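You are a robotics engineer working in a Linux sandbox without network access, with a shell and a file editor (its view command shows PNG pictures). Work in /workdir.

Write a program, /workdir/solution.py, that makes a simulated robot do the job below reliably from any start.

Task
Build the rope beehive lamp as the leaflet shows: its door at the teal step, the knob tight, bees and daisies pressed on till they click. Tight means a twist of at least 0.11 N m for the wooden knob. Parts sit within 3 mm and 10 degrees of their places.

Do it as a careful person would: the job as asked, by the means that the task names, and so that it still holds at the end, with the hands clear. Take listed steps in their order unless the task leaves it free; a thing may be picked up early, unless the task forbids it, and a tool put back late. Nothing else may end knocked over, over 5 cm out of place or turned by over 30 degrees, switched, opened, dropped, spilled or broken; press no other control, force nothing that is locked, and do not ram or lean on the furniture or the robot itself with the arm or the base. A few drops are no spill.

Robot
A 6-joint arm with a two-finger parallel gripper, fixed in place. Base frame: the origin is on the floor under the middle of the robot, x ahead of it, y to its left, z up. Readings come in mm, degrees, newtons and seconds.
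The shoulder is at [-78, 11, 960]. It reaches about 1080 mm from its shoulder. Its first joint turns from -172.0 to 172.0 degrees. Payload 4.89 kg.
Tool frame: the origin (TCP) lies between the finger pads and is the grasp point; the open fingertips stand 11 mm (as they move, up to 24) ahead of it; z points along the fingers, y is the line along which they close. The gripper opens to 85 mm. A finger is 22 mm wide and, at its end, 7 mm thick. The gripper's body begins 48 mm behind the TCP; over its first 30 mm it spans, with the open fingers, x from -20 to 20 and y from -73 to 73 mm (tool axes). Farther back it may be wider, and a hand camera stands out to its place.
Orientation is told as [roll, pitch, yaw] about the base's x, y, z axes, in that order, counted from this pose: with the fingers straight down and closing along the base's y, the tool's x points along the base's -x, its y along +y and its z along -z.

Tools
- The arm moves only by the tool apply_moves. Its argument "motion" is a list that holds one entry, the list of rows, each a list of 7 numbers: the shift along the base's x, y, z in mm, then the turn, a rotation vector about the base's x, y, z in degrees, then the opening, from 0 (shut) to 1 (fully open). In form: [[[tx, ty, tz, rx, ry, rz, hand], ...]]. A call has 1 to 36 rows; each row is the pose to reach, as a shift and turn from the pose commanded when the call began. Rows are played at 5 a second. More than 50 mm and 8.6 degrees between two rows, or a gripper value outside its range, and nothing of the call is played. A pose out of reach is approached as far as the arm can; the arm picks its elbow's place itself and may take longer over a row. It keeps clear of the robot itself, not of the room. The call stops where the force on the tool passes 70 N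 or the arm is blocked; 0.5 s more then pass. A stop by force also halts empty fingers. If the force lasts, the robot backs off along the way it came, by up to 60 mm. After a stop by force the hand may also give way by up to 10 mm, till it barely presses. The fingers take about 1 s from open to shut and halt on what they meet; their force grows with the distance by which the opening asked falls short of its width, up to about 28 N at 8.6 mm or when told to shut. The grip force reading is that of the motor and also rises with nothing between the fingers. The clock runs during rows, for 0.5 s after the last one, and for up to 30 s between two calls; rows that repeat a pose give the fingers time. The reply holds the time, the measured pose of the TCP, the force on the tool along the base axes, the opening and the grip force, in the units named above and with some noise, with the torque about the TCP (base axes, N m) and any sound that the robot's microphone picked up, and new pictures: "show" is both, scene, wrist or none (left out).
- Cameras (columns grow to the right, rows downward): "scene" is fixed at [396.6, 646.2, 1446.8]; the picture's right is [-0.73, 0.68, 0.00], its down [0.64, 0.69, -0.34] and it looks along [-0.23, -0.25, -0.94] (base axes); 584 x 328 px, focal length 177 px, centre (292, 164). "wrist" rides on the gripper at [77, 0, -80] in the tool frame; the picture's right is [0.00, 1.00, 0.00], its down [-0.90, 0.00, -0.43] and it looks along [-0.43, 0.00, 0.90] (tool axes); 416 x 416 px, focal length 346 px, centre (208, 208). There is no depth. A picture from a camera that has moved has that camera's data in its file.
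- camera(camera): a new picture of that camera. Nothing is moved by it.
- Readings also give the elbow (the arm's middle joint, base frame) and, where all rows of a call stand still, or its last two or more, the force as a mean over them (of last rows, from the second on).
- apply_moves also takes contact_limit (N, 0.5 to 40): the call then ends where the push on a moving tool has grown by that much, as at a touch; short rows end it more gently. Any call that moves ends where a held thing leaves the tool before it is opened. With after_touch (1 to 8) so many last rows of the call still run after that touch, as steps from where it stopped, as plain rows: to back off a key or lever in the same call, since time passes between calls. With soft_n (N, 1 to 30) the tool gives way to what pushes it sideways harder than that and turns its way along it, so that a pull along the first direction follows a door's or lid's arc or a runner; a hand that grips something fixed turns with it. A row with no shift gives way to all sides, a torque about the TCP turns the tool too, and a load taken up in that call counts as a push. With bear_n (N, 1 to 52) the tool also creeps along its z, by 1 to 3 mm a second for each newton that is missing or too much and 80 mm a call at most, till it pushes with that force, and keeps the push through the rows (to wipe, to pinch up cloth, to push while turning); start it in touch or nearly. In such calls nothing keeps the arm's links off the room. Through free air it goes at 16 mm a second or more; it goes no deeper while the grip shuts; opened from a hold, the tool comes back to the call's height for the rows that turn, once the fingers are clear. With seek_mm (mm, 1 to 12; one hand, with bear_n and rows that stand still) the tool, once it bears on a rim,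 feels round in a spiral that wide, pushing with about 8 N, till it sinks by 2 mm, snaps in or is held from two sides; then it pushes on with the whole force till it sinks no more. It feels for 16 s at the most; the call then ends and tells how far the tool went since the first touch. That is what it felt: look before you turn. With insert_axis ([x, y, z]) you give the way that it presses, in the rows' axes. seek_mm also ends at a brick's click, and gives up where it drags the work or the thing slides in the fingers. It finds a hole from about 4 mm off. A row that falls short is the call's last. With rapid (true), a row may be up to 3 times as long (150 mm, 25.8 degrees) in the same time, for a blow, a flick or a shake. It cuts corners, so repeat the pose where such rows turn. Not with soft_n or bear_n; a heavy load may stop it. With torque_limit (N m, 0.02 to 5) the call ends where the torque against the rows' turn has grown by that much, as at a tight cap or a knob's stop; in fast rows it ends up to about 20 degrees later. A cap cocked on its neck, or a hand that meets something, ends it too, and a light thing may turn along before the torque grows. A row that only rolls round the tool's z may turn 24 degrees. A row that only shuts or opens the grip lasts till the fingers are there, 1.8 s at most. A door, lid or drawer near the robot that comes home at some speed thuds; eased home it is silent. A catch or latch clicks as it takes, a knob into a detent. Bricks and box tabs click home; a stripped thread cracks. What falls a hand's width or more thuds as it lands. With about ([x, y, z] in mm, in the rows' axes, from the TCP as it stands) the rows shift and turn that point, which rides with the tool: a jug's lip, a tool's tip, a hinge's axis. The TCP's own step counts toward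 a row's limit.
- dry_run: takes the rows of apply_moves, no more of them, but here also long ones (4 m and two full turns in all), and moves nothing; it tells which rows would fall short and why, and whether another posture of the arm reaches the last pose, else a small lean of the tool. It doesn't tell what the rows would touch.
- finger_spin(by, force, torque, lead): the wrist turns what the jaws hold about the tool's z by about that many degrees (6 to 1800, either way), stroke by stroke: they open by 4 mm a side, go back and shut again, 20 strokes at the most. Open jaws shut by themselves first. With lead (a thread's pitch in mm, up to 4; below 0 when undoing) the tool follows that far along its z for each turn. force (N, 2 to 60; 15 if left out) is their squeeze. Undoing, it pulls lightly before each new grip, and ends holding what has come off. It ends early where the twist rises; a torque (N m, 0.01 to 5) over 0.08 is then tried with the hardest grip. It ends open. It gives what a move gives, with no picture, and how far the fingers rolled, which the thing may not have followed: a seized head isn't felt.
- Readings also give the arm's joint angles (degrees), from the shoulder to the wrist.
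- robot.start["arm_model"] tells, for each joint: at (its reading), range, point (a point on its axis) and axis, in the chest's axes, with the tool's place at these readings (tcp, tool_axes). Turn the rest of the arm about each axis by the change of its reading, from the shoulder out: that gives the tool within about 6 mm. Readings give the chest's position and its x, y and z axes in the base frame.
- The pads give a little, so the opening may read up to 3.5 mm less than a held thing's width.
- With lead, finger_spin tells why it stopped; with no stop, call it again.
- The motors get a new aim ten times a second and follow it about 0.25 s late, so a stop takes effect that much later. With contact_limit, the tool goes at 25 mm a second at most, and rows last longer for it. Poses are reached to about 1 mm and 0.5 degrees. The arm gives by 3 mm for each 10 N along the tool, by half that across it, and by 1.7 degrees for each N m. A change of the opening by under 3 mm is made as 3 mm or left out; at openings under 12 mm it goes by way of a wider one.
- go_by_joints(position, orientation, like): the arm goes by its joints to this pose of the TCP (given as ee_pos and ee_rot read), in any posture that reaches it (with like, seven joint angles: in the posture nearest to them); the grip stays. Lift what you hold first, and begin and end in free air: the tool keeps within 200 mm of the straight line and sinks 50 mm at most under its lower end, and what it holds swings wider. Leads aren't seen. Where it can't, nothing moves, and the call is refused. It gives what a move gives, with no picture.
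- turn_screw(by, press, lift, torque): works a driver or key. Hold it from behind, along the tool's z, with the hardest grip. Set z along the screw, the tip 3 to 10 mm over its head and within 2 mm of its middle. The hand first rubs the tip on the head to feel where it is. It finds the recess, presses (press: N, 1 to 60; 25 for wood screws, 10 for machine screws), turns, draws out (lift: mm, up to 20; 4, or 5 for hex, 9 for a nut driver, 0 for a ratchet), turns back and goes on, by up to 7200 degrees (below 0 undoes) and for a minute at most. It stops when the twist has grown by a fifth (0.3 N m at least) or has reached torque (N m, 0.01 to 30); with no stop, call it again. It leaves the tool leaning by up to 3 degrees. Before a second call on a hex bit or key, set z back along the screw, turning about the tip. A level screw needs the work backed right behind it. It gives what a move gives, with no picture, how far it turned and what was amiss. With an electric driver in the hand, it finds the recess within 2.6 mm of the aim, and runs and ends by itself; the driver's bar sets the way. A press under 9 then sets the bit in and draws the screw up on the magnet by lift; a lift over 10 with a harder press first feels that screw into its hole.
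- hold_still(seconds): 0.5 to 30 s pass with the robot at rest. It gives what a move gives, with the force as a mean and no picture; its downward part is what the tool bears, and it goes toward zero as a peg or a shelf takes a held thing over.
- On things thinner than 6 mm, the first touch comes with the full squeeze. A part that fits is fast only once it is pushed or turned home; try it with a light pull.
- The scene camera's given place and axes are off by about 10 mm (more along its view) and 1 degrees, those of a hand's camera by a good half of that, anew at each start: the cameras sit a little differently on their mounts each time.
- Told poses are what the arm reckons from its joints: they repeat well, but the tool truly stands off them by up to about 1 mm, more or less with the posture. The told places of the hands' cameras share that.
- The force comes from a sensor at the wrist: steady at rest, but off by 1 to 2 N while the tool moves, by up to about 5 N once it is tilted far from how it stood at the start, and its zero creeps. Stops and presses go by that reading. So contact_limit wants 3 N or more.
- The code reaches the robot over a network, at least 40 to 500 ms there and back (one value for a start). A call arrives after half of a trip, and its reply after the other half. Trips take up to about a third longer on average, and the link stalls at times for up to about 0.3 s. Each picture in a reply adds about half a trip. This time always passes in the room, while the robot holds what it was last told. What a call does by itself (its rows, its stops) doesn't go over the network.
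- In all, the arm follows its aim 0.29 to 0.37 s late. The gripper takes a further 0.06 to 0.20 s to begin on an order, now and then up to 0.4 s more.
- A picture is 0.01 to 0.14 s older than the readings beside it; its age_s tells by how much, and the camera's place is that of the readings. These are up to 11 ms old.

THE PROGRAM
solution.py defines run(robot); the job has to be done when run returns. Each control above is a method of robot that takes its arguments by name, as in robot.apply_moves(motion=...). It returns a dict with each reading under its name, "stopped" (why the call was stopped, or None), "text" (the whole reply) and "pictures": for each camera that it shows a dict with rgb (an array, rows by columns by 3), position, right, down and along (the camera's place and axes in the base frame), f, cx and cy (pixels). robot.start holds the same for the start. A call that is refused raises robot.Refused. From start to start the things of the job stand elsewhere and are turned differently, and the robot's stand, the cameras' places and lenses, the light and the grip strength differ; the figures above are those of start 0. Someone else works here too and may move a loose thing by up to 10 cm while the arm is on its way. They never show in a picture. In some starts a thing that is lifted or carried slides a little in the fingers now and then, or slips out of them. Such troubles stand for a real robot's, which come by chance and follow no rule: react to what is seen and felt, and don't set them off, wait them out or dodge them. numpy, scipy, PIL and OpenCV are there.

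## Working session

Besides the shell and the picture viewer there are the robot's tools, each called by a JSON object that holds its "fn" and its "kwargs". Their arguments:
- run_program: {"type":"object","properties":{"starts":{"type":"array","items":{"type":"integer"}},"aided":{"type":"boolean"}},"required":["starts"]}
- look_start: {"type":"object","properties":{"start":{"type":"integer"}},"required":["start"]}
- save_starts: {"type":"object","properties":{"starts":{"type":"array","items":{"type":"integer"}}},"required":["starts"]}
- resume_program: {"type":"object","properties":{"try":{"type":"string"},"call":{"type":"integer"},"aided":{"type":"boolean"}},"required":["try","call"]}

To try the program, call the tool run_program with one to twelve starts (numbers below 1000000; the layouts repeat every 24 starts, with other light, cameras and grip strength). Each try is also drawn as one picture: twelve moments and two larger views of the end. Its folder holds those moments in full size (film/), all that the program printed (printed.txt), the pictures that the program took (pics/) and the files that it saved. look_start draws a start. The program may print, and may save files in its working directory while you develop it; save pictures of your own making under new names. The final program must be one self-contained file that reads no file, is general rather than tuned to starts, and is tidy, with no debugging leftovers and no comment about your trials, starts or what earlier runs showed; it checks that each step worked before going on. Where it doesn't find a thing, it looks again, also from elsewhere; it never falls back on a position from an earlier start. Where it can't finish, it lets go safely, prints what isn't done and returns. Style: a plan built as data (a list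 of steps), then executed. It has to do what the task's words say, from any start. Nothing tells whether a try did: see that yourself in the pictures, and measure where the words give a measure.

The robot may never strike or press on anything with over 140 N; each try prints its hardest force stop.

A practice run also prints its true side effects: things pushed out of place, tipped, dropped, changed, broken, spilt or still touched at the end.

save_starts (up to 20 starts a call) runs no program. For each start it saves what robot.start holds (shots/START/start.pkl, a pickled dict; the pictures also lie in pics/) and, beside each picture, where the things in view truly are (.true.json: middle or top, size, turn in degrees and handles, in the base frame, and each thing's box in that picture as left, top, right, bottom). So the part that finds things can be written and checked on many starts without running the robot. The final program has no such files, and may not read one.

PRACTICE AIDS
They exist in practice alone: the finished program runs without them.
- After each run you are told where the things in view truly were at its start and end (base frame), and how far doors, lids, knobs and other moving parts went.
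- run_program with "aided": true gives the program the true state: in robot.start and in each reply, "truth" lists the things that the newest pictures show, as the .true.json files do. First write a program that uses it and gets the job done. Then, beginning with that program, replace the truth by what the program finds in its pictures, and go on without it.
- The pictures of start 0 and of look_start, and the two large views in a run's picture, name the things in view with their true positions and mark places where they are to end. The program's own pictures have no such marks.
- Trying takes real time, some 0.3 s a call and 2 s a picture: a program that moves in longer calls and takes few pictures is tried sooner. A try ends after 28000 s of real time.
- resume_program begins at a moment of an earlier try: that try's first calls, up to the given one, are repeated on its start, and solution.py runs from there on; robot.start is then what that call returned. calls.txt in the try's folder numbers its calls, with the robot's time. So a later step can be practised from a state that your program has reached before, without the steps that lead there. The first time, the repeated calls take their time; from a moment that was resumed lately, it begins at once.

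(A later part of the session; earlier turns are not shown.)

```bash
cd /workdir; cat src/a_kit.py src/b_fit.py
```

```text
"""Builds the rope beehive lamp as its leaflet shows.

Lengths are in mm, angles in degrees. A pose is a 4x4 matrix. A part's frame lies in the middle of
its underside. The base's frame lies at the foot of the post, with the teal step towards -y.
"""
from contextlib import suppress
from dataclasses import dataclass

import cv2
import numpy as np
from scipy import ndimage
from scipy.optimize import least_squares
from scipy.spatial import ConvexHull
from scipy.spatial.transform import Rotation


# ---------------------------------------------------------------- the kit and the plan

BASE_RADIUS, BASE_HEIGHT, WOOD_RADIUS = 108.0, 32.0, 103.9
STEP_Y, STEP_HALF, STEP_HEIGHT = -76.0, (17.0, 10.0), 2.9
POST_HEIGHT, STUD_HEIGHT = 107.0, 117.0
SOCKET_RADIUS, SOCKET_DEPTH = 14.3, 5.0
PIN_HEIGHT = 6.5
COIL_HEIGHT, ROPE_RADIUS, HUB_HALF, HOLE_HALF = 15.5, 8.0, 11.0, 6.45
SOCKETS = [(0.0, 30.0), (0.0, -30.0)]
PEGS = [(-53.56, -68.56), (53.56, -68.56)]
STEMS = [(-86.15, -12.11, 30.0), (86.15, -12.11, 45.0), (66.65, 55.92, 70.0)]
KNOB_TORQUE, THREAD_PITCH = 0.11, 1.0


@dataclass(frozen=True)
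class Kind:
    """A kind of part, and how the fingers take it."""
    name: str
    family: str
    radius: float
    height: float
    width: float        # between the pads
    tips: float         # height of the fingertips over the part's underside
    gape: float         # opening on the way down
    squeeze: float      # opening asked for to grip it
    symmetry: int       # like positions in one turn; 0 for a round part


LIGHT = Kind("tea light", "light", 14, 32, 28, 9.5, 44, 25.5, 0)
DAISY = Kind("daisy", "daisy", 19, 15, 15, 5.0, 30, 12, 10)
BEE = Kind("bee", "bee", 16, 15, 19, 3.0, 32, 15.5, 1)
KNOB = Kind("knob", "knob", 14, 27, 28, 5.0, 44, 24.5, 0)
DOOR = Kind("door coil", "coil", 62, 16, 22, 7.0, 34, 0, 1)
WIDE = Kind("wide coil", "coil", 60, 16, 22, 6.0, 34, 0, 2)
BROAD = Kind("broad coil", "coil", 55, 16, 22, 5.0, 34, 0, 2)
MIDDLE = Kind("middle coil", "coil", 48, 16, 22, 5.0, 32, 0, 2)
NARROW = Kind("narrow coil", "coil", 39, 16, 22, 9.0, 26.5, 0, 2)
TOP = Kind("top coil", "coil", 29, 16, 57, 3.5, 72, 54, 2)
COILS = [DOOR, DOOR, WIDE, BROAD, MIDDLE, NARROW, TOP]


@dataclass(frozen=True)
class Step:
    """One part, the way it is fitted, and its seat in the base's frame."""
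    name: str
    kind: Kind
    action: str
    seat: tuple


PLAN = [
    Step("rear tea light", LIGHT, "set_in", (*SOCKETS[0], -SOCKET_DEPTH)),
    Step("front tea light", LIGHT, "set_in", (*SOCKETS[1], -SOCKET_DEPTH)),
    Step("left daisy", DAISY, "press_on", (*PEGS[0], 0.0)),
    Step("right daisy", DAISY, "press_on", (*PEGS[1], 0.0)),
    *[Step(f"{kind.name} (layer {n + 1})", kind, "set_in", (0.0, 0.0, n * COIL_HEIGHT))
      for n, kind in enumerate(COILS)],
    Step("knob", KNOB, "screw_on", (0.0, 0.0, len(COILS) * COIL_HEIGHT)),
    Step("bee on the short stem", BEE, "press_on", STEMS[0]),
    Step("bee on the middle stem", BEE, "press_on", STEMS[1]),
    Step("bee on the tall stem", BEE, "press_on", STEMS[2]),
]


class Trouble(Exception):
    """Something did not go as planned."""


# ---------------------------------------------------------------- geometry

def pose(position=(0, 0, 0), turn=(0, 0, 0)):
    """The pose with this origin and this rotation vector."""
    result = np.eye(4)
    result[:3, :3] = Rotation.from_rotvec(np.asarray(turn, float), degrees=True).as_matrix()
    result[:3, 3] = position
    return result


def flat(position, yaw=0.0):
    return pose(position, (0, 0, yaw))


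def raised(frame, height):
    return pose((0, 0, height)) @ frame


def inv(frame):
    return np.linalg.inv(frame)


def carry(frame, points):
    return np.asarray(points, float) @ frame[:3, :3].T + frame[:3, 3]


def turn_of(frame):
    return Rotation.from_matrix(frame[:3, :3]).as_rotvec(degrees=True)


def yaw_of(frame):
    return np.degrees(np.arctan2(frame[1, 0], frame[0, 0]))


def tilt_of(frame):
    return np.degrees(np.arccos(np.clip(frame[2, 2], -1, 1)))


def wrap(angle, period=360.0):
    return (angle + period / 2) % period - period / 2


def bearing(vector):
    return np.degrees(np.arctan2(vector[1], vector[0]))


def towards(angle):
    return np.array([np.cos(np.radians(angle)), np.sin(np.radians(angle)), 0.0])


def apart(a, b):
    """The level distance between places."""
    return np.linalg.norm(np.asarray(a)[..., :2] - np.asarray(b)[..., :2], axis=-1)


def gap(a, b):
    """The level distance between the origins of two poses."""
    return apart(a[:3, 3], b[:3, 3])


def hand(position, heading, lean=0.0):
    """A tool pose, fingers down. The camera looks towards `heading`; `lean` swings the tips that way."""
    return flat(position, heading) @ pose(turn=(0, 180 - lean, 0))


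def circle(radius, z=0.0, centre=(0, 0), count=32):
    angles = np.arange(count) * 2 * np.pi / count
    return np.stack([centre[0] + radius * np.cos(angles), centre[1] + radius * np.sin(angles),
                     np.full(count, float(z))], 1)


def oblong(half_x, half_y, z, centre=(0, 0)):
    return np.array([(centre[0] + i * half_x, centre[1] + j * half_y, z)
                     for i, j in ((-1, -1), (1, -1), (1, 1), (-1, 1))], float)


def turned(profile, centre=(0, 0)):
    """Points on the round body with this (radius, height) profile."""
    return np.vstack([circle(radius, z, centre) for radius, z in profile])


# ---------------------------------------------------------------- outlines of the parts

BRIGHT, DARK = (0.33, 0.33, 0.33), (-0.33, -0.33, -0.33)
YELLOW, TEAL, GREEN = (0.5, 0.5, -1.0), (-0.5, 0.0, 0.5), (-1.0, 1.0, 0.0)
RED, NOT_RED, BLUE, NOT_BLUE = (1.0, 0, 0), (-1.0, 0, 0), (0, 0, 1.0), (0, 0, -1.0)


@dataclass
class Outline:
    """An edge in the picture: a level loop, or the silhouette of a convex solid."""
    points: np.ndarray
    colour: tuple       # the mix of red, green and blue that is higher inside than outside; None for any change
    count: int
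    solid: bool = False
    depth: float = 0.0  # of the wall under a loop, whose foot is the edge on the camera's side


def petals(z):
    return np.where(np.arange(20)[:, None] % 2, circle(14.6, z, count=20), circle(19.2, z, count=20))


def wing(side):
    return carry(flat((-1.1, 4.86 * side, 14.9), -27 * side), circle(1) * (7.55, 3.6, 0))


BEE_BODY = turned([(1, 0), (1, 9.9), (0.8, 12.4), (0.47, 14)]) * (15.9, 8.35, 1)
KNOB_PROFILE = np.array([(12.3, 0), (14, 1.8), (14, 15.8), (10, 23.7), (3.6, 27)])
OUTLINES = {
    "light": [Outline(turned([(2.4, 19.2), (3.9, 24), (0.8, 32.2)]), YELLOW, 40, True),
              Outline(circle(14.05, 19.2), BRIGHT, 40)],
    "daisy": [Outline(turned([(7.45, 3.2), (7.45, 11.4), (5.1, 14.9)]), YELLOW, 60, True),
              Outline(petals(3.2), BLUE, 60)],
    "bee": [Outline(BEE_BODY, NOT_BLUE, 50, True), Outline(wing(1), BLUE, 30), Outline(wing(-1), BLUE, 30)],
    "knob": [Outline(turned(KNOB_PROFILE), (0.2, -0.4, -0.6), 80, True)],
    "coil": [Outline(oblong(HUB_HALF, HUB_HALF, COIL_HEIGHT), RED, 48),
             Outline(oblong(HOLE_HALF, HOLE_HALF, COIL_HEIGHT), NOT_RED, 40)],
}


def close_outlines(kind):
    """The outlines of a part in the fingers, whose shade may turn any contrast round."""
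    first, *others = OUTLINES[kind.family]
    if kind is LIGHT:
        body = turned([(12.5, 0), (14, 1.5), (14, 18.7), (13.3, 20)])
        return [first, Outline(circle(13.3, 20), None, 30), Outline(body, None, 60, True)]
    if kind is DAISY:
        return [first, Outline(circle(5.1, 14.9), None, 24), Outline(petals(3.2), None, 100, depth=3.0)]
    outlines = [Outline(outline.points, None, outline.count, outline.solid) for outline in (first, *others)]
    if kind.family == "coil":
        angles = np.radians(np.arange(-60, 61, 20))
        ring = turned(zip(kind.radius - ROPE_RADIUS * (1 - np.cos(angles)), ROPE_RADIUS * (1 + np.sin(angles))))
        outlines.append(Outline(ring, None, 60, True))
    return outlines


BASE_OUTLINES = [
    Outline(circle(WOOD_RADIUS, count=120), BRIGHT, 160),
    Outline(oblong(*STEP_HALF, STEP_HEIGHT, (0, STEP_Y)), TEAL, 48),
    *[Outline(turned([(3.9, 0), (3.9, z)], (x, y)), GREEN, 24, True) for x, y, z in STEMS],
]
SOCKET_OUTLINES = [Outline(circle(SOCKET_RADIUS, 0, centre), DARK, 36) for centre in SOCKETS]
PEG_OUTLINES = [Outline(turned([(1.85, 0), (1.85, 4.5), (0.6, PIN_HEIGHT)], centre), NOT_BLUE, 16, True)
                for centre in PEGS]


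# ---------------------------------------------------------------- pictures

def tip_reach(opening):
    """How far the fingertips stand ahead of the TCP at this opening."""
    return 11 + 0.93 * (np.sqrt(57.15 ** 2 - (opening / 2 - 4.9) ** 2) - 43.0)


def finger_blocks(opening):
    """The pads and links of both fingers as boxes (low corner, high corner) in the tool's frame."""
    tip, inner = tip_reach(opening), opening / 2
    one = [((-11, inner, tip - 38), (11, inner + 8, tip)),
           ((-14, inner + 3, tip - 42), (14, inner + 20, tip - 20)),
           ((-20, inner + 3, tip - 62), (20, inner + 32, tip - 40))]
    other = [((low[0], -high[1], low[2]), (high[0], -low[1], high[2])) for low, high in one]
    return np.array(one + other, float)


def camera_of(picture):
    axes = np.stack([picture["right"], picture["down"], picture["along"]], 1)
    return pose(picture["position"], Rotation.from_matrix(axes).as_rotvec(degrees=True))


class View:
    """A picture with the pose of its camera; for the hand camera, also the tool's."""

    def __init__(self, picture, tool=None, mount=None, opening=None):
        self.rgb = np.array(picture["rgb"], np.float32)
        self.focal = picture["f"]
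        self.centre = np.array([picture["cx"], picture["cy"]]) - 0.5
        self.size = np.array(self.rgb.shape[1::-1])
        self.tool = tool
        self.camera = camera_of(picture) if tool is None else tool @ mount
        self.mask = np.zeros(self.rgb.shape[:2], bool)
        for low, high in finger_blocks(opening) if tool is not None else ():
            corners = [oblong(*(high - low)[:2] / 2, z, (high + low)[:2] / 2) for z in (low[2], high[2])]
            self.hide(carry(tool, np.vstack(corners)))

    def project(self, points):
        local = carry(inv(self.camera), points)
        return self.centre + self.focal * local[..., :2] / np.maximum(local[..., 2:], 1.0)

    def on_level(self, pixels, z):
        """Where the rays of these pixels meet the height z."""
        slopes = (np.asarray(pixels, float) - self.centre) / self.focal
        rays = np.concatenate([slopes, np.ones_like(slopes[..., :1])], -1) @ self.camera[:3, :3].T
        return self.camera[:3, 3] + rays * (z - self.camera[2, 3]) / np.minimum(rays[..., 2:], -1e-3)

    def cover(self, points):
        """The pixels that the convex body with these corners covers."""
        hull = cv2.convexHull(np.clip(self.project(points), -5000, 5000).round().astype(np.int32))
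        return cv2.fillConvexPoly(np.zeros(self.mask.shape, np.uint8), hull, 1) > 0

    def hide(self, points):
        self.mask |= self.cover(points)

    def sees(self, pixels, margin=3):
        inside = ((pixels >= margin) & (pixels < self.size - 1 - margin)).all(-1)
        at = np.clip(pixels, 0, self.size - 1).round().astype(int)
        return inside & ~self.mask[at[..., 1], at[..., 0]]

    def sample(self, pixels, method=cv2.INTER_LINEAR):
        grid = np.asarray(pixels, np.float32).reshape(-1, pixels.shape[-2], 2)
        colours = cv2.remap(self.rgb, grid, None, method, borderMode=cv2.BORDER_REPLICATE)
        return colours.reshape(*pixels.shape[:-1], 3)


def trace(view, outline, frame):
    """Points along an outline as this view sees it, with their pixels and outward normals."""
    corners = outline.points
    pixels = view.project(carry(frame, corners))
    if outline.solid:
        order = cv2.convexHull(pixels.astype(np.float32), returnPoints=False)[:, 0]
        corners, pixels = corners[order], pixels[order]
    sides = np.roll(pixels, -1, 0) - pixels
    lengths = np.linalg.norm(sides, axis=1) + 1e-9
    ends = np.cumsum(lengths)
    along = (np.arange(outline.count) + 0.5) * ends[-1] / outline.count
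    side = np.searchsorted(ends, along)
    back = ((ends[side] - along) / lengths[side])[:, None]
    points = corners[side] * back + np.roll(corners, -1, 0)[side] * (1 - back)
    sense = np.sign(np.sum(pixels[:, 0] * sides[:, 1] - pixels[:, 1] * sides[:, 0]))
    normals = sense * sides[side, ::-1] * (1, -1) / lengths[side, None]
    feet = points - (0, 0, outline.depth)
    tops, bottoms = view.project(carry(frame, points)), view.project(carry(frame, feet))
    facing = ((bottoms - tops) * normals).sum(1, keepdims=True) > 0
    return np.where(facing, feet, points), np.where(facing, bottoms, tops), normals


def find_edges(view, outlines, frame, reach):
    """Looks up to `reach` pixels across the outlines for their edges.

    Gives the outlines' points, the edges' pixels, the normals, and the number of points in view.
    """
    offsets = np.arange(-reach - 1, reach + 1.01, 0.5)
    found, in_view = [], 0
    for outline in outlines:
        points, pixels, normals = trace(view, outline, frame)
        lines = pixels[:, None] + normals[:, None] * offsets[:, None]
        colours = view.sample(lines, cv2.INTER_CUBIC)
        changes = colours[:, :-2] - colours[:, 2:]
        falls = changes @ outline.colour if outline.colour else np.sqrt(np.mean(changes ** 2, -1))
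        peak = (falls[:, 1:-1] * (1 - 0.4 * (offsets[2:-2] / reach) ** 2)).argmax(1) + 1
        before, fall, after = (falls[np.arange(len(peak)), peak + k] for k in (-1, 0, 1))
        shift = np.clip((before - after) / (2 * np.minimum(before - 2 * fall + after, -1e-6)), -1, 1)
        edges = pixels + normals * (offsets[peak + 1] + shift / 2)[:, None]
        seen = view.sees(pixels)
        keep = seen & (fall > max(5.0, 0.25 * np.percentile(fall, 75)))
        in_view += seen.sum()
        found.append((points[keep], edges[keep], normals[keep]))
    return (*(np.vstack(column) for column in zip(*found)), in_view)


ON_TABLE = (20, 20, 0.01, 0.01, 0.01, 20)


def fit(view, outlines, start, slack=ON_TABLE, reaches=(8, 5, 3, 2)):
    """Moves a pose till the outlines lie on the picture's edges.

    `slack` tells how far it may be off, along and about its own axes. Gives the pose and the share
    of the outlines that was confirmed.
    """
    change, frame, share = np.zeros(6), start, 0.0
    stiffness = np.diag(1 / np.square(slack))
    for reach in reaches:
        points, edges, normals, in_view = find_edges(view, outlines, frame, reach)
        if len(points) < 12:
            return start, 0.0
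        for _ in range(5):
            in_camera = inv(view.camera) @ frame
            local = carry(in_camera, points)
            slopes = local[:, :2] / local[:, 2:]
            misses = ((edges - view.centre - view.focal * slopes) * normals).sum(1)
            pull = np.c_[normals, -(normals * slopes).sum(1)] * view.focal / local[:, 2:] @ in_camera[:3, :3]
            jacobian = np.c_[pull, np.radians(np.cross(points, pull))]
            weighted = jacobian.T / (1 + (misses / (reach / 4)) ** 2)
            change += np.linalg.solve(weighted @ jacobian + stiffness, weighted @ misses - stiffness @ change)
            frame = start @ pose(change[:3], change[3:])
        share = (abs(misses) < 0.9).sum() / max(in_view, 40)
    return frame, share


def calibrate(views, mount, base):
    """Finds how the hand camera truly sits on its mount, from several views of the bare base.

    Gives the camera's pose on the tool, the base's pose and the worst view's median miss in pixels.
    """
    outlines = BASE_OUTLINES + SOCKET_OUTLINES
    sightings = []
    for view in views:
        view.camera = view.tool @ mount
        frame, _ = fit(view, outlines, base, (30, 30, 30, 2, 2, 10), (20, 12, 8, 5, 3, 2))
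        sightings.append(find_edges(view, outlines, frame, 2)[:3])

    def misses(values):
        result = []
        for view, (points, edges, normals) in zip(views, sightings):
            view.camera = view.tool @ mount @ pose(values[:3], values[3:6])
            pixels = view.project(carry(flat(values[6:9], values[9]), points))
            result.append(((pixels - edges) * normals).sum(1))
        return result

    guess = np.r_[np.zeros(6), base[:3, 3], yaw_of(base)]
    for scale in (5.0, 0.5):
        guess = least_squares(lambda values: np.concatenate(misses(values)), guess,
                              loss="soft_l1", f_scale=scale).x
    worst = max(np.median(abs(miss)) if len(miss) > 60 else np.inf for miss in misses(guess))
    return mount @ pose(guess[:3], guess[3:6]), flat(guess[6:9], guess[9]), worst
```

```bash
cd /workdir; cat src/c_find.py; echo; echo; cat src/c_stray.py
```

```text
# ---------------------------------------------------------------- finding things

# Colours as multiples of the table's grey.
TABLE, SHADE, WHITE, BLACK = (1.0, 1.0, 1.0), (0.85, 0.85, 0.85), (1.35, 1.35, 1.35), (0.4, 0.38, 0.36)
GOLD, AMBER, WALNUT = (1.35, 1.1, 0.5), (0.9, 0.73, 0.48), (0.56, 0.42, 0.32)
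ROPE, BEECH, SLICE, SKY = (1.0, 0.85, 0.58), (1.08, 0.98, 0.8), (1.33, 1.21, 0.97), (0.9, 1.15, 1.25)


@dataclass(eq=False)
class Part:
    kind: Kind
    frame: np.ndarray
    merit: float = 0.0


class Pattern:
    """Points on and round a thing, each with the colour that it shows."""

    def __init__(self, *patches):
        self.points = np.vstack([points for points, _ in patches]).astype(np.float32)
        self.colours = np.vstack([np.broadcast_to(colour, np.shape(points)) for points, colour in patches])
        self.colours = self.colours.astype(np.float32)

    def likeness(self, view, places, yaw):
        """How well the picture shows the thing at each of these places: 1 at best, 0 for a blank."""
        pixels = view.project(places[:, None] + carry(flat((0, 0, 0), yaw), self.points))
        seen = view.sees(pixels, 1)[..., None].astype(np.float32)
        count = np.maximum(seen.sum(1, keepdims=True), 1)
        contrasts = []
        for colours in (view.sample(pixels), self.colours):
            relative = colours * count / np.maximum((colours * seen).sum(1, keepdims=True), 1e-3) - 1
            contrasts.append((relative - 0.6 * relative.mean(-1, keepdims=True)) * seen)
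        shown, expected = contrasts
        scores = 2 * (shown * expected).sum((1, 2)) / ((shown ** 2 + expected ** 2).sum((1, 2)) + 1e-6)
        return np.where(seen.mean((1, 2)) > 0.8, scores, 0)

    def best(self, view, places, yaws):
        """The best likeness at each place, and the yaw that gives it."""
        scores = np.array([self.likeness(view, places, yaw) for yaw in yaws])
        return scores.max(0), np.asarray(yaws)[scores.argmax(0)]


def mirrored(points):
    return np.vstack([points, np.multiply(points, (1, -1, 1))])


def coil_pattern(kind):
    """A coil's ring, hub and spokes, with the table beside them."""
    middle = kind.radius - ROPE_RADIUS
    ring = np.vstack([circle(middle + side, ROPE_RADIUS, count=32) for side in (-5, 5)])
    door = (kind is DOOR) & (abs(ring[:, 0]) < 14) & (ring[:, 1] < 0)
    inside = circle(middle - 13, ROPE_RADIUS, count=32)
    inside = inside[(abs(inside[:, 1]) > 9) & (middle > 30)]
    spoke = np.array([(x, 0, 15) for x in np.linspace(13, middle - ROPE_RADIUS, kind.radius // 7)])
    rim = np.vstack([oblong(8.8, 8.8, COIL_HEIGHT), circle(8.8, COIL_HEIGHT, count=4)])
    return Pattern((ring[~door], ROPE), (np.vstack([ring[door]] * 3), SHADE), (inside, SHADE),
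                   (circle(middle + 13, ROPE_RADIUS, count=32), SHADE), (oblong(3.5, 3.5, 14), BLACK),
                   (np.vstack([rim, spoke, spoke * (-1, 1, 1)]), BEECH))


PATTERNS = {
    LIGHT: Pattern((circle(10.5, 19.5, count=16), WHITE), (circle(1.2, 24, count=4), AMBER),
                   (circle(20, 19.5, count=16), TABLE)),
    DAISY: Pattern((circle(3.5, 13, count=8), GOLD), (circle(13, 3, count=10), WHITE),
                   (circle(23, 3, count=16), TABLE)),
    KNOB: Pattern((circle(4, 18, count=6), WALNUT), (circle(10, 14, count=12), WALNUT),
                  (circle(24, 12, count=16), SHADE)),
    BEE: Pattern((mirrored([(3.5, 2.8, 15), (1, 4, 15), (-2, 5.3, 15), (-5, 6.5, 15)]), WHITE),
                 (mirrored([(-9.7, 1, 13), (-9.7, 3.5, 12), (9.2, 1, 13), (9.2, 4, 12)]), GOLD),
                 (mirrored([(-14, 1, 11), (13.5, 1, 11), (13, 3, 10), (6.2, 6, 12)]), BLACK),
                 (circle(1, 8, count=12) * (22, 15, 1), TABLE)),
    **{kind: coil_pattern(kind) for kind in COILS},
}
ANY_COIL = Pattern((circle(3, 14, count=6), BLACK), (circle(9.3, COIL_HEIGHT, count=12), BEECH))
BASE_PATTERN = Pattern(
    (np.vstack([oblong(x, 4, STEP_HEIGHT, (0, STEP_Y)) for x in (3, 7, 11)]), SKY),
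    (circle(96, count=32), SLICE), (oblong(27, 4, 0, (0, STEP_Y)), SLICE),
    (circle(72, count=24)[circle(72, count=24)[:, 1] > -60], SLICE), (circle(122, count=32), SHADE))


def grid(middle, half, pitch):
    """Places on a level square round a point."""
    steps = np.arange(-half, half + pitch / 2, pitch)
    return middle + np.stack(np.meshgrid(steps, steps, [0.0]), -1).reshape(-1, 3)


def peaks(places, scores, least, spacing, count):
    """The indices of the best scores whose places lie apart from each other."""
    scores, chosen = scores.copy(), []
    while len(chosen) < count and len(scores) and scores.max() > least:
        chosen.append(scores.argmax())
        scores[np.linalg.norm(places - places[chosen[-1]], axis=1) < spacing] = -np.inf
    return chosen


def identify(view, kinds, place):
    """The part of one of these kinds that stands at about this place, or None."""
    family = kinds[0].family
    yaws = {"coil": (0, 30, 60), "daisy": (0, 12, 24)}.get(family, (0,))
    if family == "bee":
        scores, yaws = PATTERNS[BEE].best(view, grid(place, 3, 1.5), np.arange(0, 360, 15))
        place, yaws = grid(place, 3, 1.5)[scores.argmax()], yaws[scores.argmax()] + np.array([0, 180])
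    frame, share = max((fit(view, OUTLINES[family], flat(place, yaw), reaches=(5, 3, 2)) for yaw in yaws),
                       key=lambda result: result[1])
    yaws = yaw_of(frame) + np.arange(0, 360, 90 if family == "coil" else 360) if kinds[0].symmetry else [0.0]
    guesses = []
    for kind in kinds:
        (likeness,), (yaw,) = PATTERNS[kind].best(view, frame[None, :3, 3], yaws)
        guesses.append(Part(kind, flat(frame[:3, 3], yaw), likeness + share))
    best = max(guesses, key=lambda part: part.merit)
    return best if best.merit > 1.4 else None


def busy_places(view, level, pitch=3.0):
    """The places at this height where the view shows more than the bare table."""
    height = view.camera[2, 3] - level
    places = grid(np.r_[view.camera[:2, 3], level], 1.15 * height, pitch)
    pixels = view.project(places + (0, 0, 10))
    window = np.ones((int(32 * view.focal / height),) * 2)
    busy = cv2.morphologyEx(cv2.blur(view.rgb[..., 2], (3, 3)), cv2.MORPH_GRADIENT, window)
    columns, rows = np.clip(pixels, 0, view.size - 1).astype(int).T
    return places[view.sees(pixels, 8) & (busy[rows, columns] > 0.3 * view.rgb[rows, columns, 2])]


def find_parts(view, level):
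    """The parts that this view shows standing at this height."""
    places = busy_places(view, level)
    searches = [(ANY_COIL, [0], COILS[1:]), (PATTERNS[BEE], range(0, 360, 60), [BEE])]
    searches += [(PATTERNS[kind], [0], [kind]) for kind in (LIGHT, DAISY, KNOB)]
    found = []
    for pattern, yaws, kinds in searches if len(places) else ():
        scores = pattern.best(view, places, yaws)[0]
        found += [identify(view, kinds, places[index]) for index in peaks(places, scores, 0.6, 15, 10)]
    return [part for part in found if part]


def find_base(view, levels):
    """Looks for the base by its teal step, with its top near one of these heights. Gives its pose or None."""
    teal = (view.rgb[..., 2] - view.rgb[..., 0]) / (view.rgb.sum(-1) + 60)
    spots = np.max([cv2.GaussianBlur(teal, (0, 0), size) - cv2.GaussianBlur(teal, (0, 0), 3 * size)
                    for size in (1.2, 3, 8)], 0)
    rows, columns = np.nonzero((spots == cv2.dilate(spots, np.ones((5, 5)))) & ~view.mask)
    pixels = np.c_[columns, rows].astype(float)
    pixels = pixels[peaks(pixels, spots[rows, columns], 0.0, 6, 40)]
    steps = np.vstack([view.on_level(pixels, level) for level in levels])
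    yaws = np.arange(0, 360, 8)
    places = np.vstack([steps - STEP_Y * towards(yaw + 90) for yaw in yaws])
    scores = np.concatenate([BASE_PATTERN.likeness(view, chunk, yaw)
                             for chunk, yaw in zip(np.split(places, len(yaws)), yaws)])
    slack = (30, 30, 30 if len(levels) > 1 else 0.01, 0.01, 0.01, 10)
    best, merit = None, 1.15
    for index in peaks(places, scores, 0.4, 30, 12):
        size = view.focal * BASE_RADIUS / np.linalg.norm(places[index] - view.camera[:3, 3])
        reaches = [reach for reach in (20, 12, 8, 5, 3, 2) if reach < max(4, size / 6)]
        base, share = fit(view, BASE_OUTLINES[:2], flat(places[index], yaws[index // len(steps)]), slack, reaches)
        likeness = BASE_PATTERN.likeness(view, base[None, :3, 3], yaw_of(base))[0]
        if share + likeness > merit:
            best, merit = flat(base[:3, 3], yaw_of(base)), share + likeness
    return best


# ---------------------------------------------------------------- finding a part that has fallen

# The ways a part may come to rest, as turns about its x axis.
RESTS = {"light": (0, 90, 135), "daisy": (0, 140, 180), "knob": (0, 90, 116, 180), "bee": (0, 90, 180, -90),
         "coil": (0, 20, 40)}
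CUBE = np.stack(np.meshgrid(*[(-1.0, 0.0, 1.0)] * 3), -1).reshape(-1, 3)


def pieces_of(kind, x, y, z):
    """Which of these points lie in each coloured piece of a part."""
    radius = np.hypot(x, y)
    if kind is LIGHT:
        return [((radius < 14) & (z < 20), WHITE), (radius < np.interp(z, (20, 24, 32), (2.4, 3.9, 0.8), 0), GOLD)]
    if kind is DAISY:
        return [((radius < 16.8 + 2.2 * np.cos(10 * np.arctan2(y, x))) & (z < 3), WHITE),
                (radius < np.interp(z, (3, 11.4, 15), (7.5, 7.5, 5.1), 0), GOLD)]
    if kind is KNOB:
        return [(radius < np.interp(z, *KNOB_PROFILE.T[::-1]), WALNUT),
                ((radius < 3.5) & (z < 2), BLACK)]
    if kind is BEE:
        body = np.hypot(x / 15.9, y / 8.35) < np.interp(z, (9.9, 12.4, 14), (1, 0.8, 0.47), right=0)
        stripes = np.digitize(x, (-11, -6, -3, 5, 8, 12)) % 2 == 1
        wing_x, wing_y = x + 1.1, abs(y) - 4.86
        wings = np.hypot((0.89 * wing_x - 0.45 * wing_y) / 7.55, (0.45 * wing_x + 0.89 * wing_y) / 3.6) < 1
        return [(body, BLACK), (body & stripes, GOLD), (wings & (z > 13), WHITE)]
    middle = kind.radius - ROPE_RADIUS
    door = (kind is DOOR) & (abs(x) < 20) & (y < 0)
    square = np.maximum(abs(x), abs(y))
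    return [((square < HUB_HALF) | ((abs(y) < 4) & (abs(x) < middle)), BEECH), (square < HOLE_HALF, BLACK),
            ((np.hypot(radius - middle, z - ROPE_RADIUS) < ROPE_RADIUS) & ~door, ROPE)]


def bleach_base(view, base):
    """Gives the base's wood and bark the table's grey in a picture, so that what lies on them stands out."""
    pixels = view.project(carry(base, circle(90, count=64)))
    if view.sees(pixels).sum() < 8:
        return view
    wood = np.median(view.sample(pixels[None])[0][view.sees(pixels)], 0)
    relative = (view.rgb + 1) / wood
    top = view.cover(carry(base, circle(WOOD_RADIUS - 1, count=64)))
    rim = view.cover(carry(base, turned([(BASE_RADIUS + 1, 0), (BASE_RADIUS + 1, -BASE_HEIGHT)]))) & ~top
    bare = (top | rim) & (abs(np.log(relative[..., 2] / relative[..., 0])) < 0.14)
    view.rgb[bare] = relative[bare][:, :1] * wood / SLICE
    view.rgb[rim & (relative[..., 0] < 0.55)] = wood / SLICE * SHADE
    return view


class Figure:
    """The coloured surface of a part, to be compared with pictures in any attitude."""

    def __init__(self, kind, plain=False):
        self.kind = kind
        self.pitch = 2.0 if kind.family == "coil" else 1.0
        # A coil is first sought as a plain ring, without its spokes and door.
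        self.rough = Figure(kind, True) if kind.family == "coil" and not plain else self
        across = np.arange(-kind.radius, kind.radius, self.pitch)
        cells = np.stack(np.meshgrid(across, across, np.arange(0, kind.height, self.pitch), indexing="ij"), -1)
        cells += self.pitch / 2
        x, y, z = np.moveaxis(cells, -1, 0)
        colours = np.zeros(cells.shape)
        for inside, colour in pieces_of(kind, 0 * x, np.hypot(x, y), z) if plain else pieces_of(kind, x, y, z):
            colours[inside] = colour
        solid = colours.any(-1)
        skin = solid & ~ndimage.binary_erosion(solid)
        slopes = np.stack([ndimage.gaussian_filter(solid * -1.0, 1.2, order, mode="constant")
                           for order in np.eye(3, dtype=int)], -1)[skin]
        self.points, self.colours = cells[skin], colours[skin]
        self.normals = slopes / (np.linalg.norm(slopes, axis=1, keepdims=True) + 1e-9)
        self.middle = np.array([0, 0, cells[solid][:, 2].mean()])

    def lowest(self, frame):
        return carry(frame, self.points)[:, 2].min()

    def resting(self, roll):
        """Its pose when rolled about its x axis and laid down with its middle over the origin."""
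        frame = pose(turn=(roll, 0, 0))
        frame[:3, 3] = -np.r_[carry(frame, self.middle)[:2], self.lowest(frame) - self.pitch / 2]
        return frame

    def yaws(self, roll):
        """The turns on the table that are worth trying for one way to rest."""
        return range(0, 360, 30) if roll % 180 or self.kind in (BEE, DAISY) else (0,)

    def pattern(self, frame, eye, grain):
        """What it shows to an eye at this place, at points `grain` pitches apart."""
        points, size = carry(frame, self.points), grain * self.pitch
        axes = Rotation.align_vectors([eye - points.mean(0)], [(0, 0, 1)])[0].as_matrix()
        local = (points - eye) @ axes
        local[:, :2] *= local[:, 2].mean() / local[:, 2:]
        corner = local[:, :2].min(0) - 4 * size
        cells = ((local[:, :2] - corner) // size).astype(int)
        nearest = np.full(cells.max(0) + 5, -1)
        order = np.argsort(local[:, 2])
        nearest[tuple(cells[order].T)] = order
        shown = nearest[nearest >= 0]
        light = 0.58 + 0.47 * self.normals[shown] @ frame[2, :3]
        distance = ndimage.distance_transform_edt(nearest < 0) * grain
        around = corner + (np.argwhere((distance > 0) & (distance < 4.5)) + 0.5) * size
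        around = np.c_[around, np.full(len(around), local[:, 2].mean())] @ axes.T + eye
        return Pattern((points[shown], self.colours[shown] * light[:, None]), (around, SHADE))

    def match(self, views, frame, shifts, grain=2):
        """The best likeness among these shifts of a pose, and the shifted pose. The worst view counts by half."""
        scores = np.array([self.pattern(frame, view.camera[:3, 3], grain).likeness(view, shifts, 0) for view in views])
        scores = (scores.sum(0) - scores.min(0) / 2) / (len(views) - 0.5)
        return scores.max(), pose(shifts[scores.argmax()]) @ frame

    def search(self, view, places):
        """The best likeness at each place, over the ways it may lie, and the pose that gives the best of all."""
        results = []
        for roll in RESTS[self.kind.family]:
            rest = self.resting(roll)
            scores, yaws = self.rough.pattern(rest, np.array([0, 0, 400.0]), 3).best(view, places, self.yaws(roll))
            results.append((scores, flat(places[scores.argmax()], yaws[scores.argmax()]) @ rest))
        return np.max([scores for scores, _ in results], 0), max(results, key=lambda result: result[0].max())[1]

    def refine(self, views, frame):
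        """Shifts and turns a pose till it suits the views best. Gives the likeness and the pose."""
        for step, grain in ((4, 2), (4, 2), (3, 2), (2, 2), (2, 1.5), (1.5, 1.5), (1, 1.5), (0.7, 1.5)):
            about = pose(carry(frame, self.middle))
            turns = np.vstack([np.zeros(3), np.eye(3), -np.eye(3)]) * np.degrees(step / self.kind.radius)
            score, frame = max((self.match(views, about @ pose(turn=turn) @ inv(about) @ frame, step * CUBE, grain)
                                for turn in turns), key=lambda result: result[0])
        return score, frame

    def best_of(self, views, guesses, floor):
        """Refines the most promising of these poses. Gives the likeness and the pose of the best over the floor."""
        starts = sorted((self.match(views, guess, 1.5 * CUBE) for guess in guesses), key=lambda start: -start[0])
        return max((self.refine(views, frame) for _, frame in starts[:4]),
                   key=lambda result: result[0] + 0.02 * min(0, self.lowest(result[1]) + 3 - floor))

    def locate(self, views, places):
        """Finds the part at one of these places as the first view sees them, at any height and in any attitude."""
        frame = self.search(views[0], places)[1]
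        ray = views[0].camera[:3, 3] - frame[:3, 3]
        shifts = np.vstack([grid(ray * rise / ray[2], 3, 3) for rise in range(-64, 65, 4)])
        middle = carry(self.rough.match(views, frame, shifts, 3)[1], self.middle)
        guesses = [flat(middle, yaw) @ pose(turn=(roll, 0, 0)) @ pose(-self.middle)
                   for roll in RESTS[self.kind.family] for yaw in self.yaws(roll)]
        score, frame = self.rough.best_of(views, guesses, places[0, 2])
        if self.rough is not self:
            guesses = [frame @ flat((0, 0, 0), yaw) for yaw in range(0, 360, 10)]
            score, frame = self.best_of(views, guesses, places[0, 2])
        return Part(self.kind, frame, score)


FIGURES = {kind: Figure(kind) for kind in PATTERNS}
```

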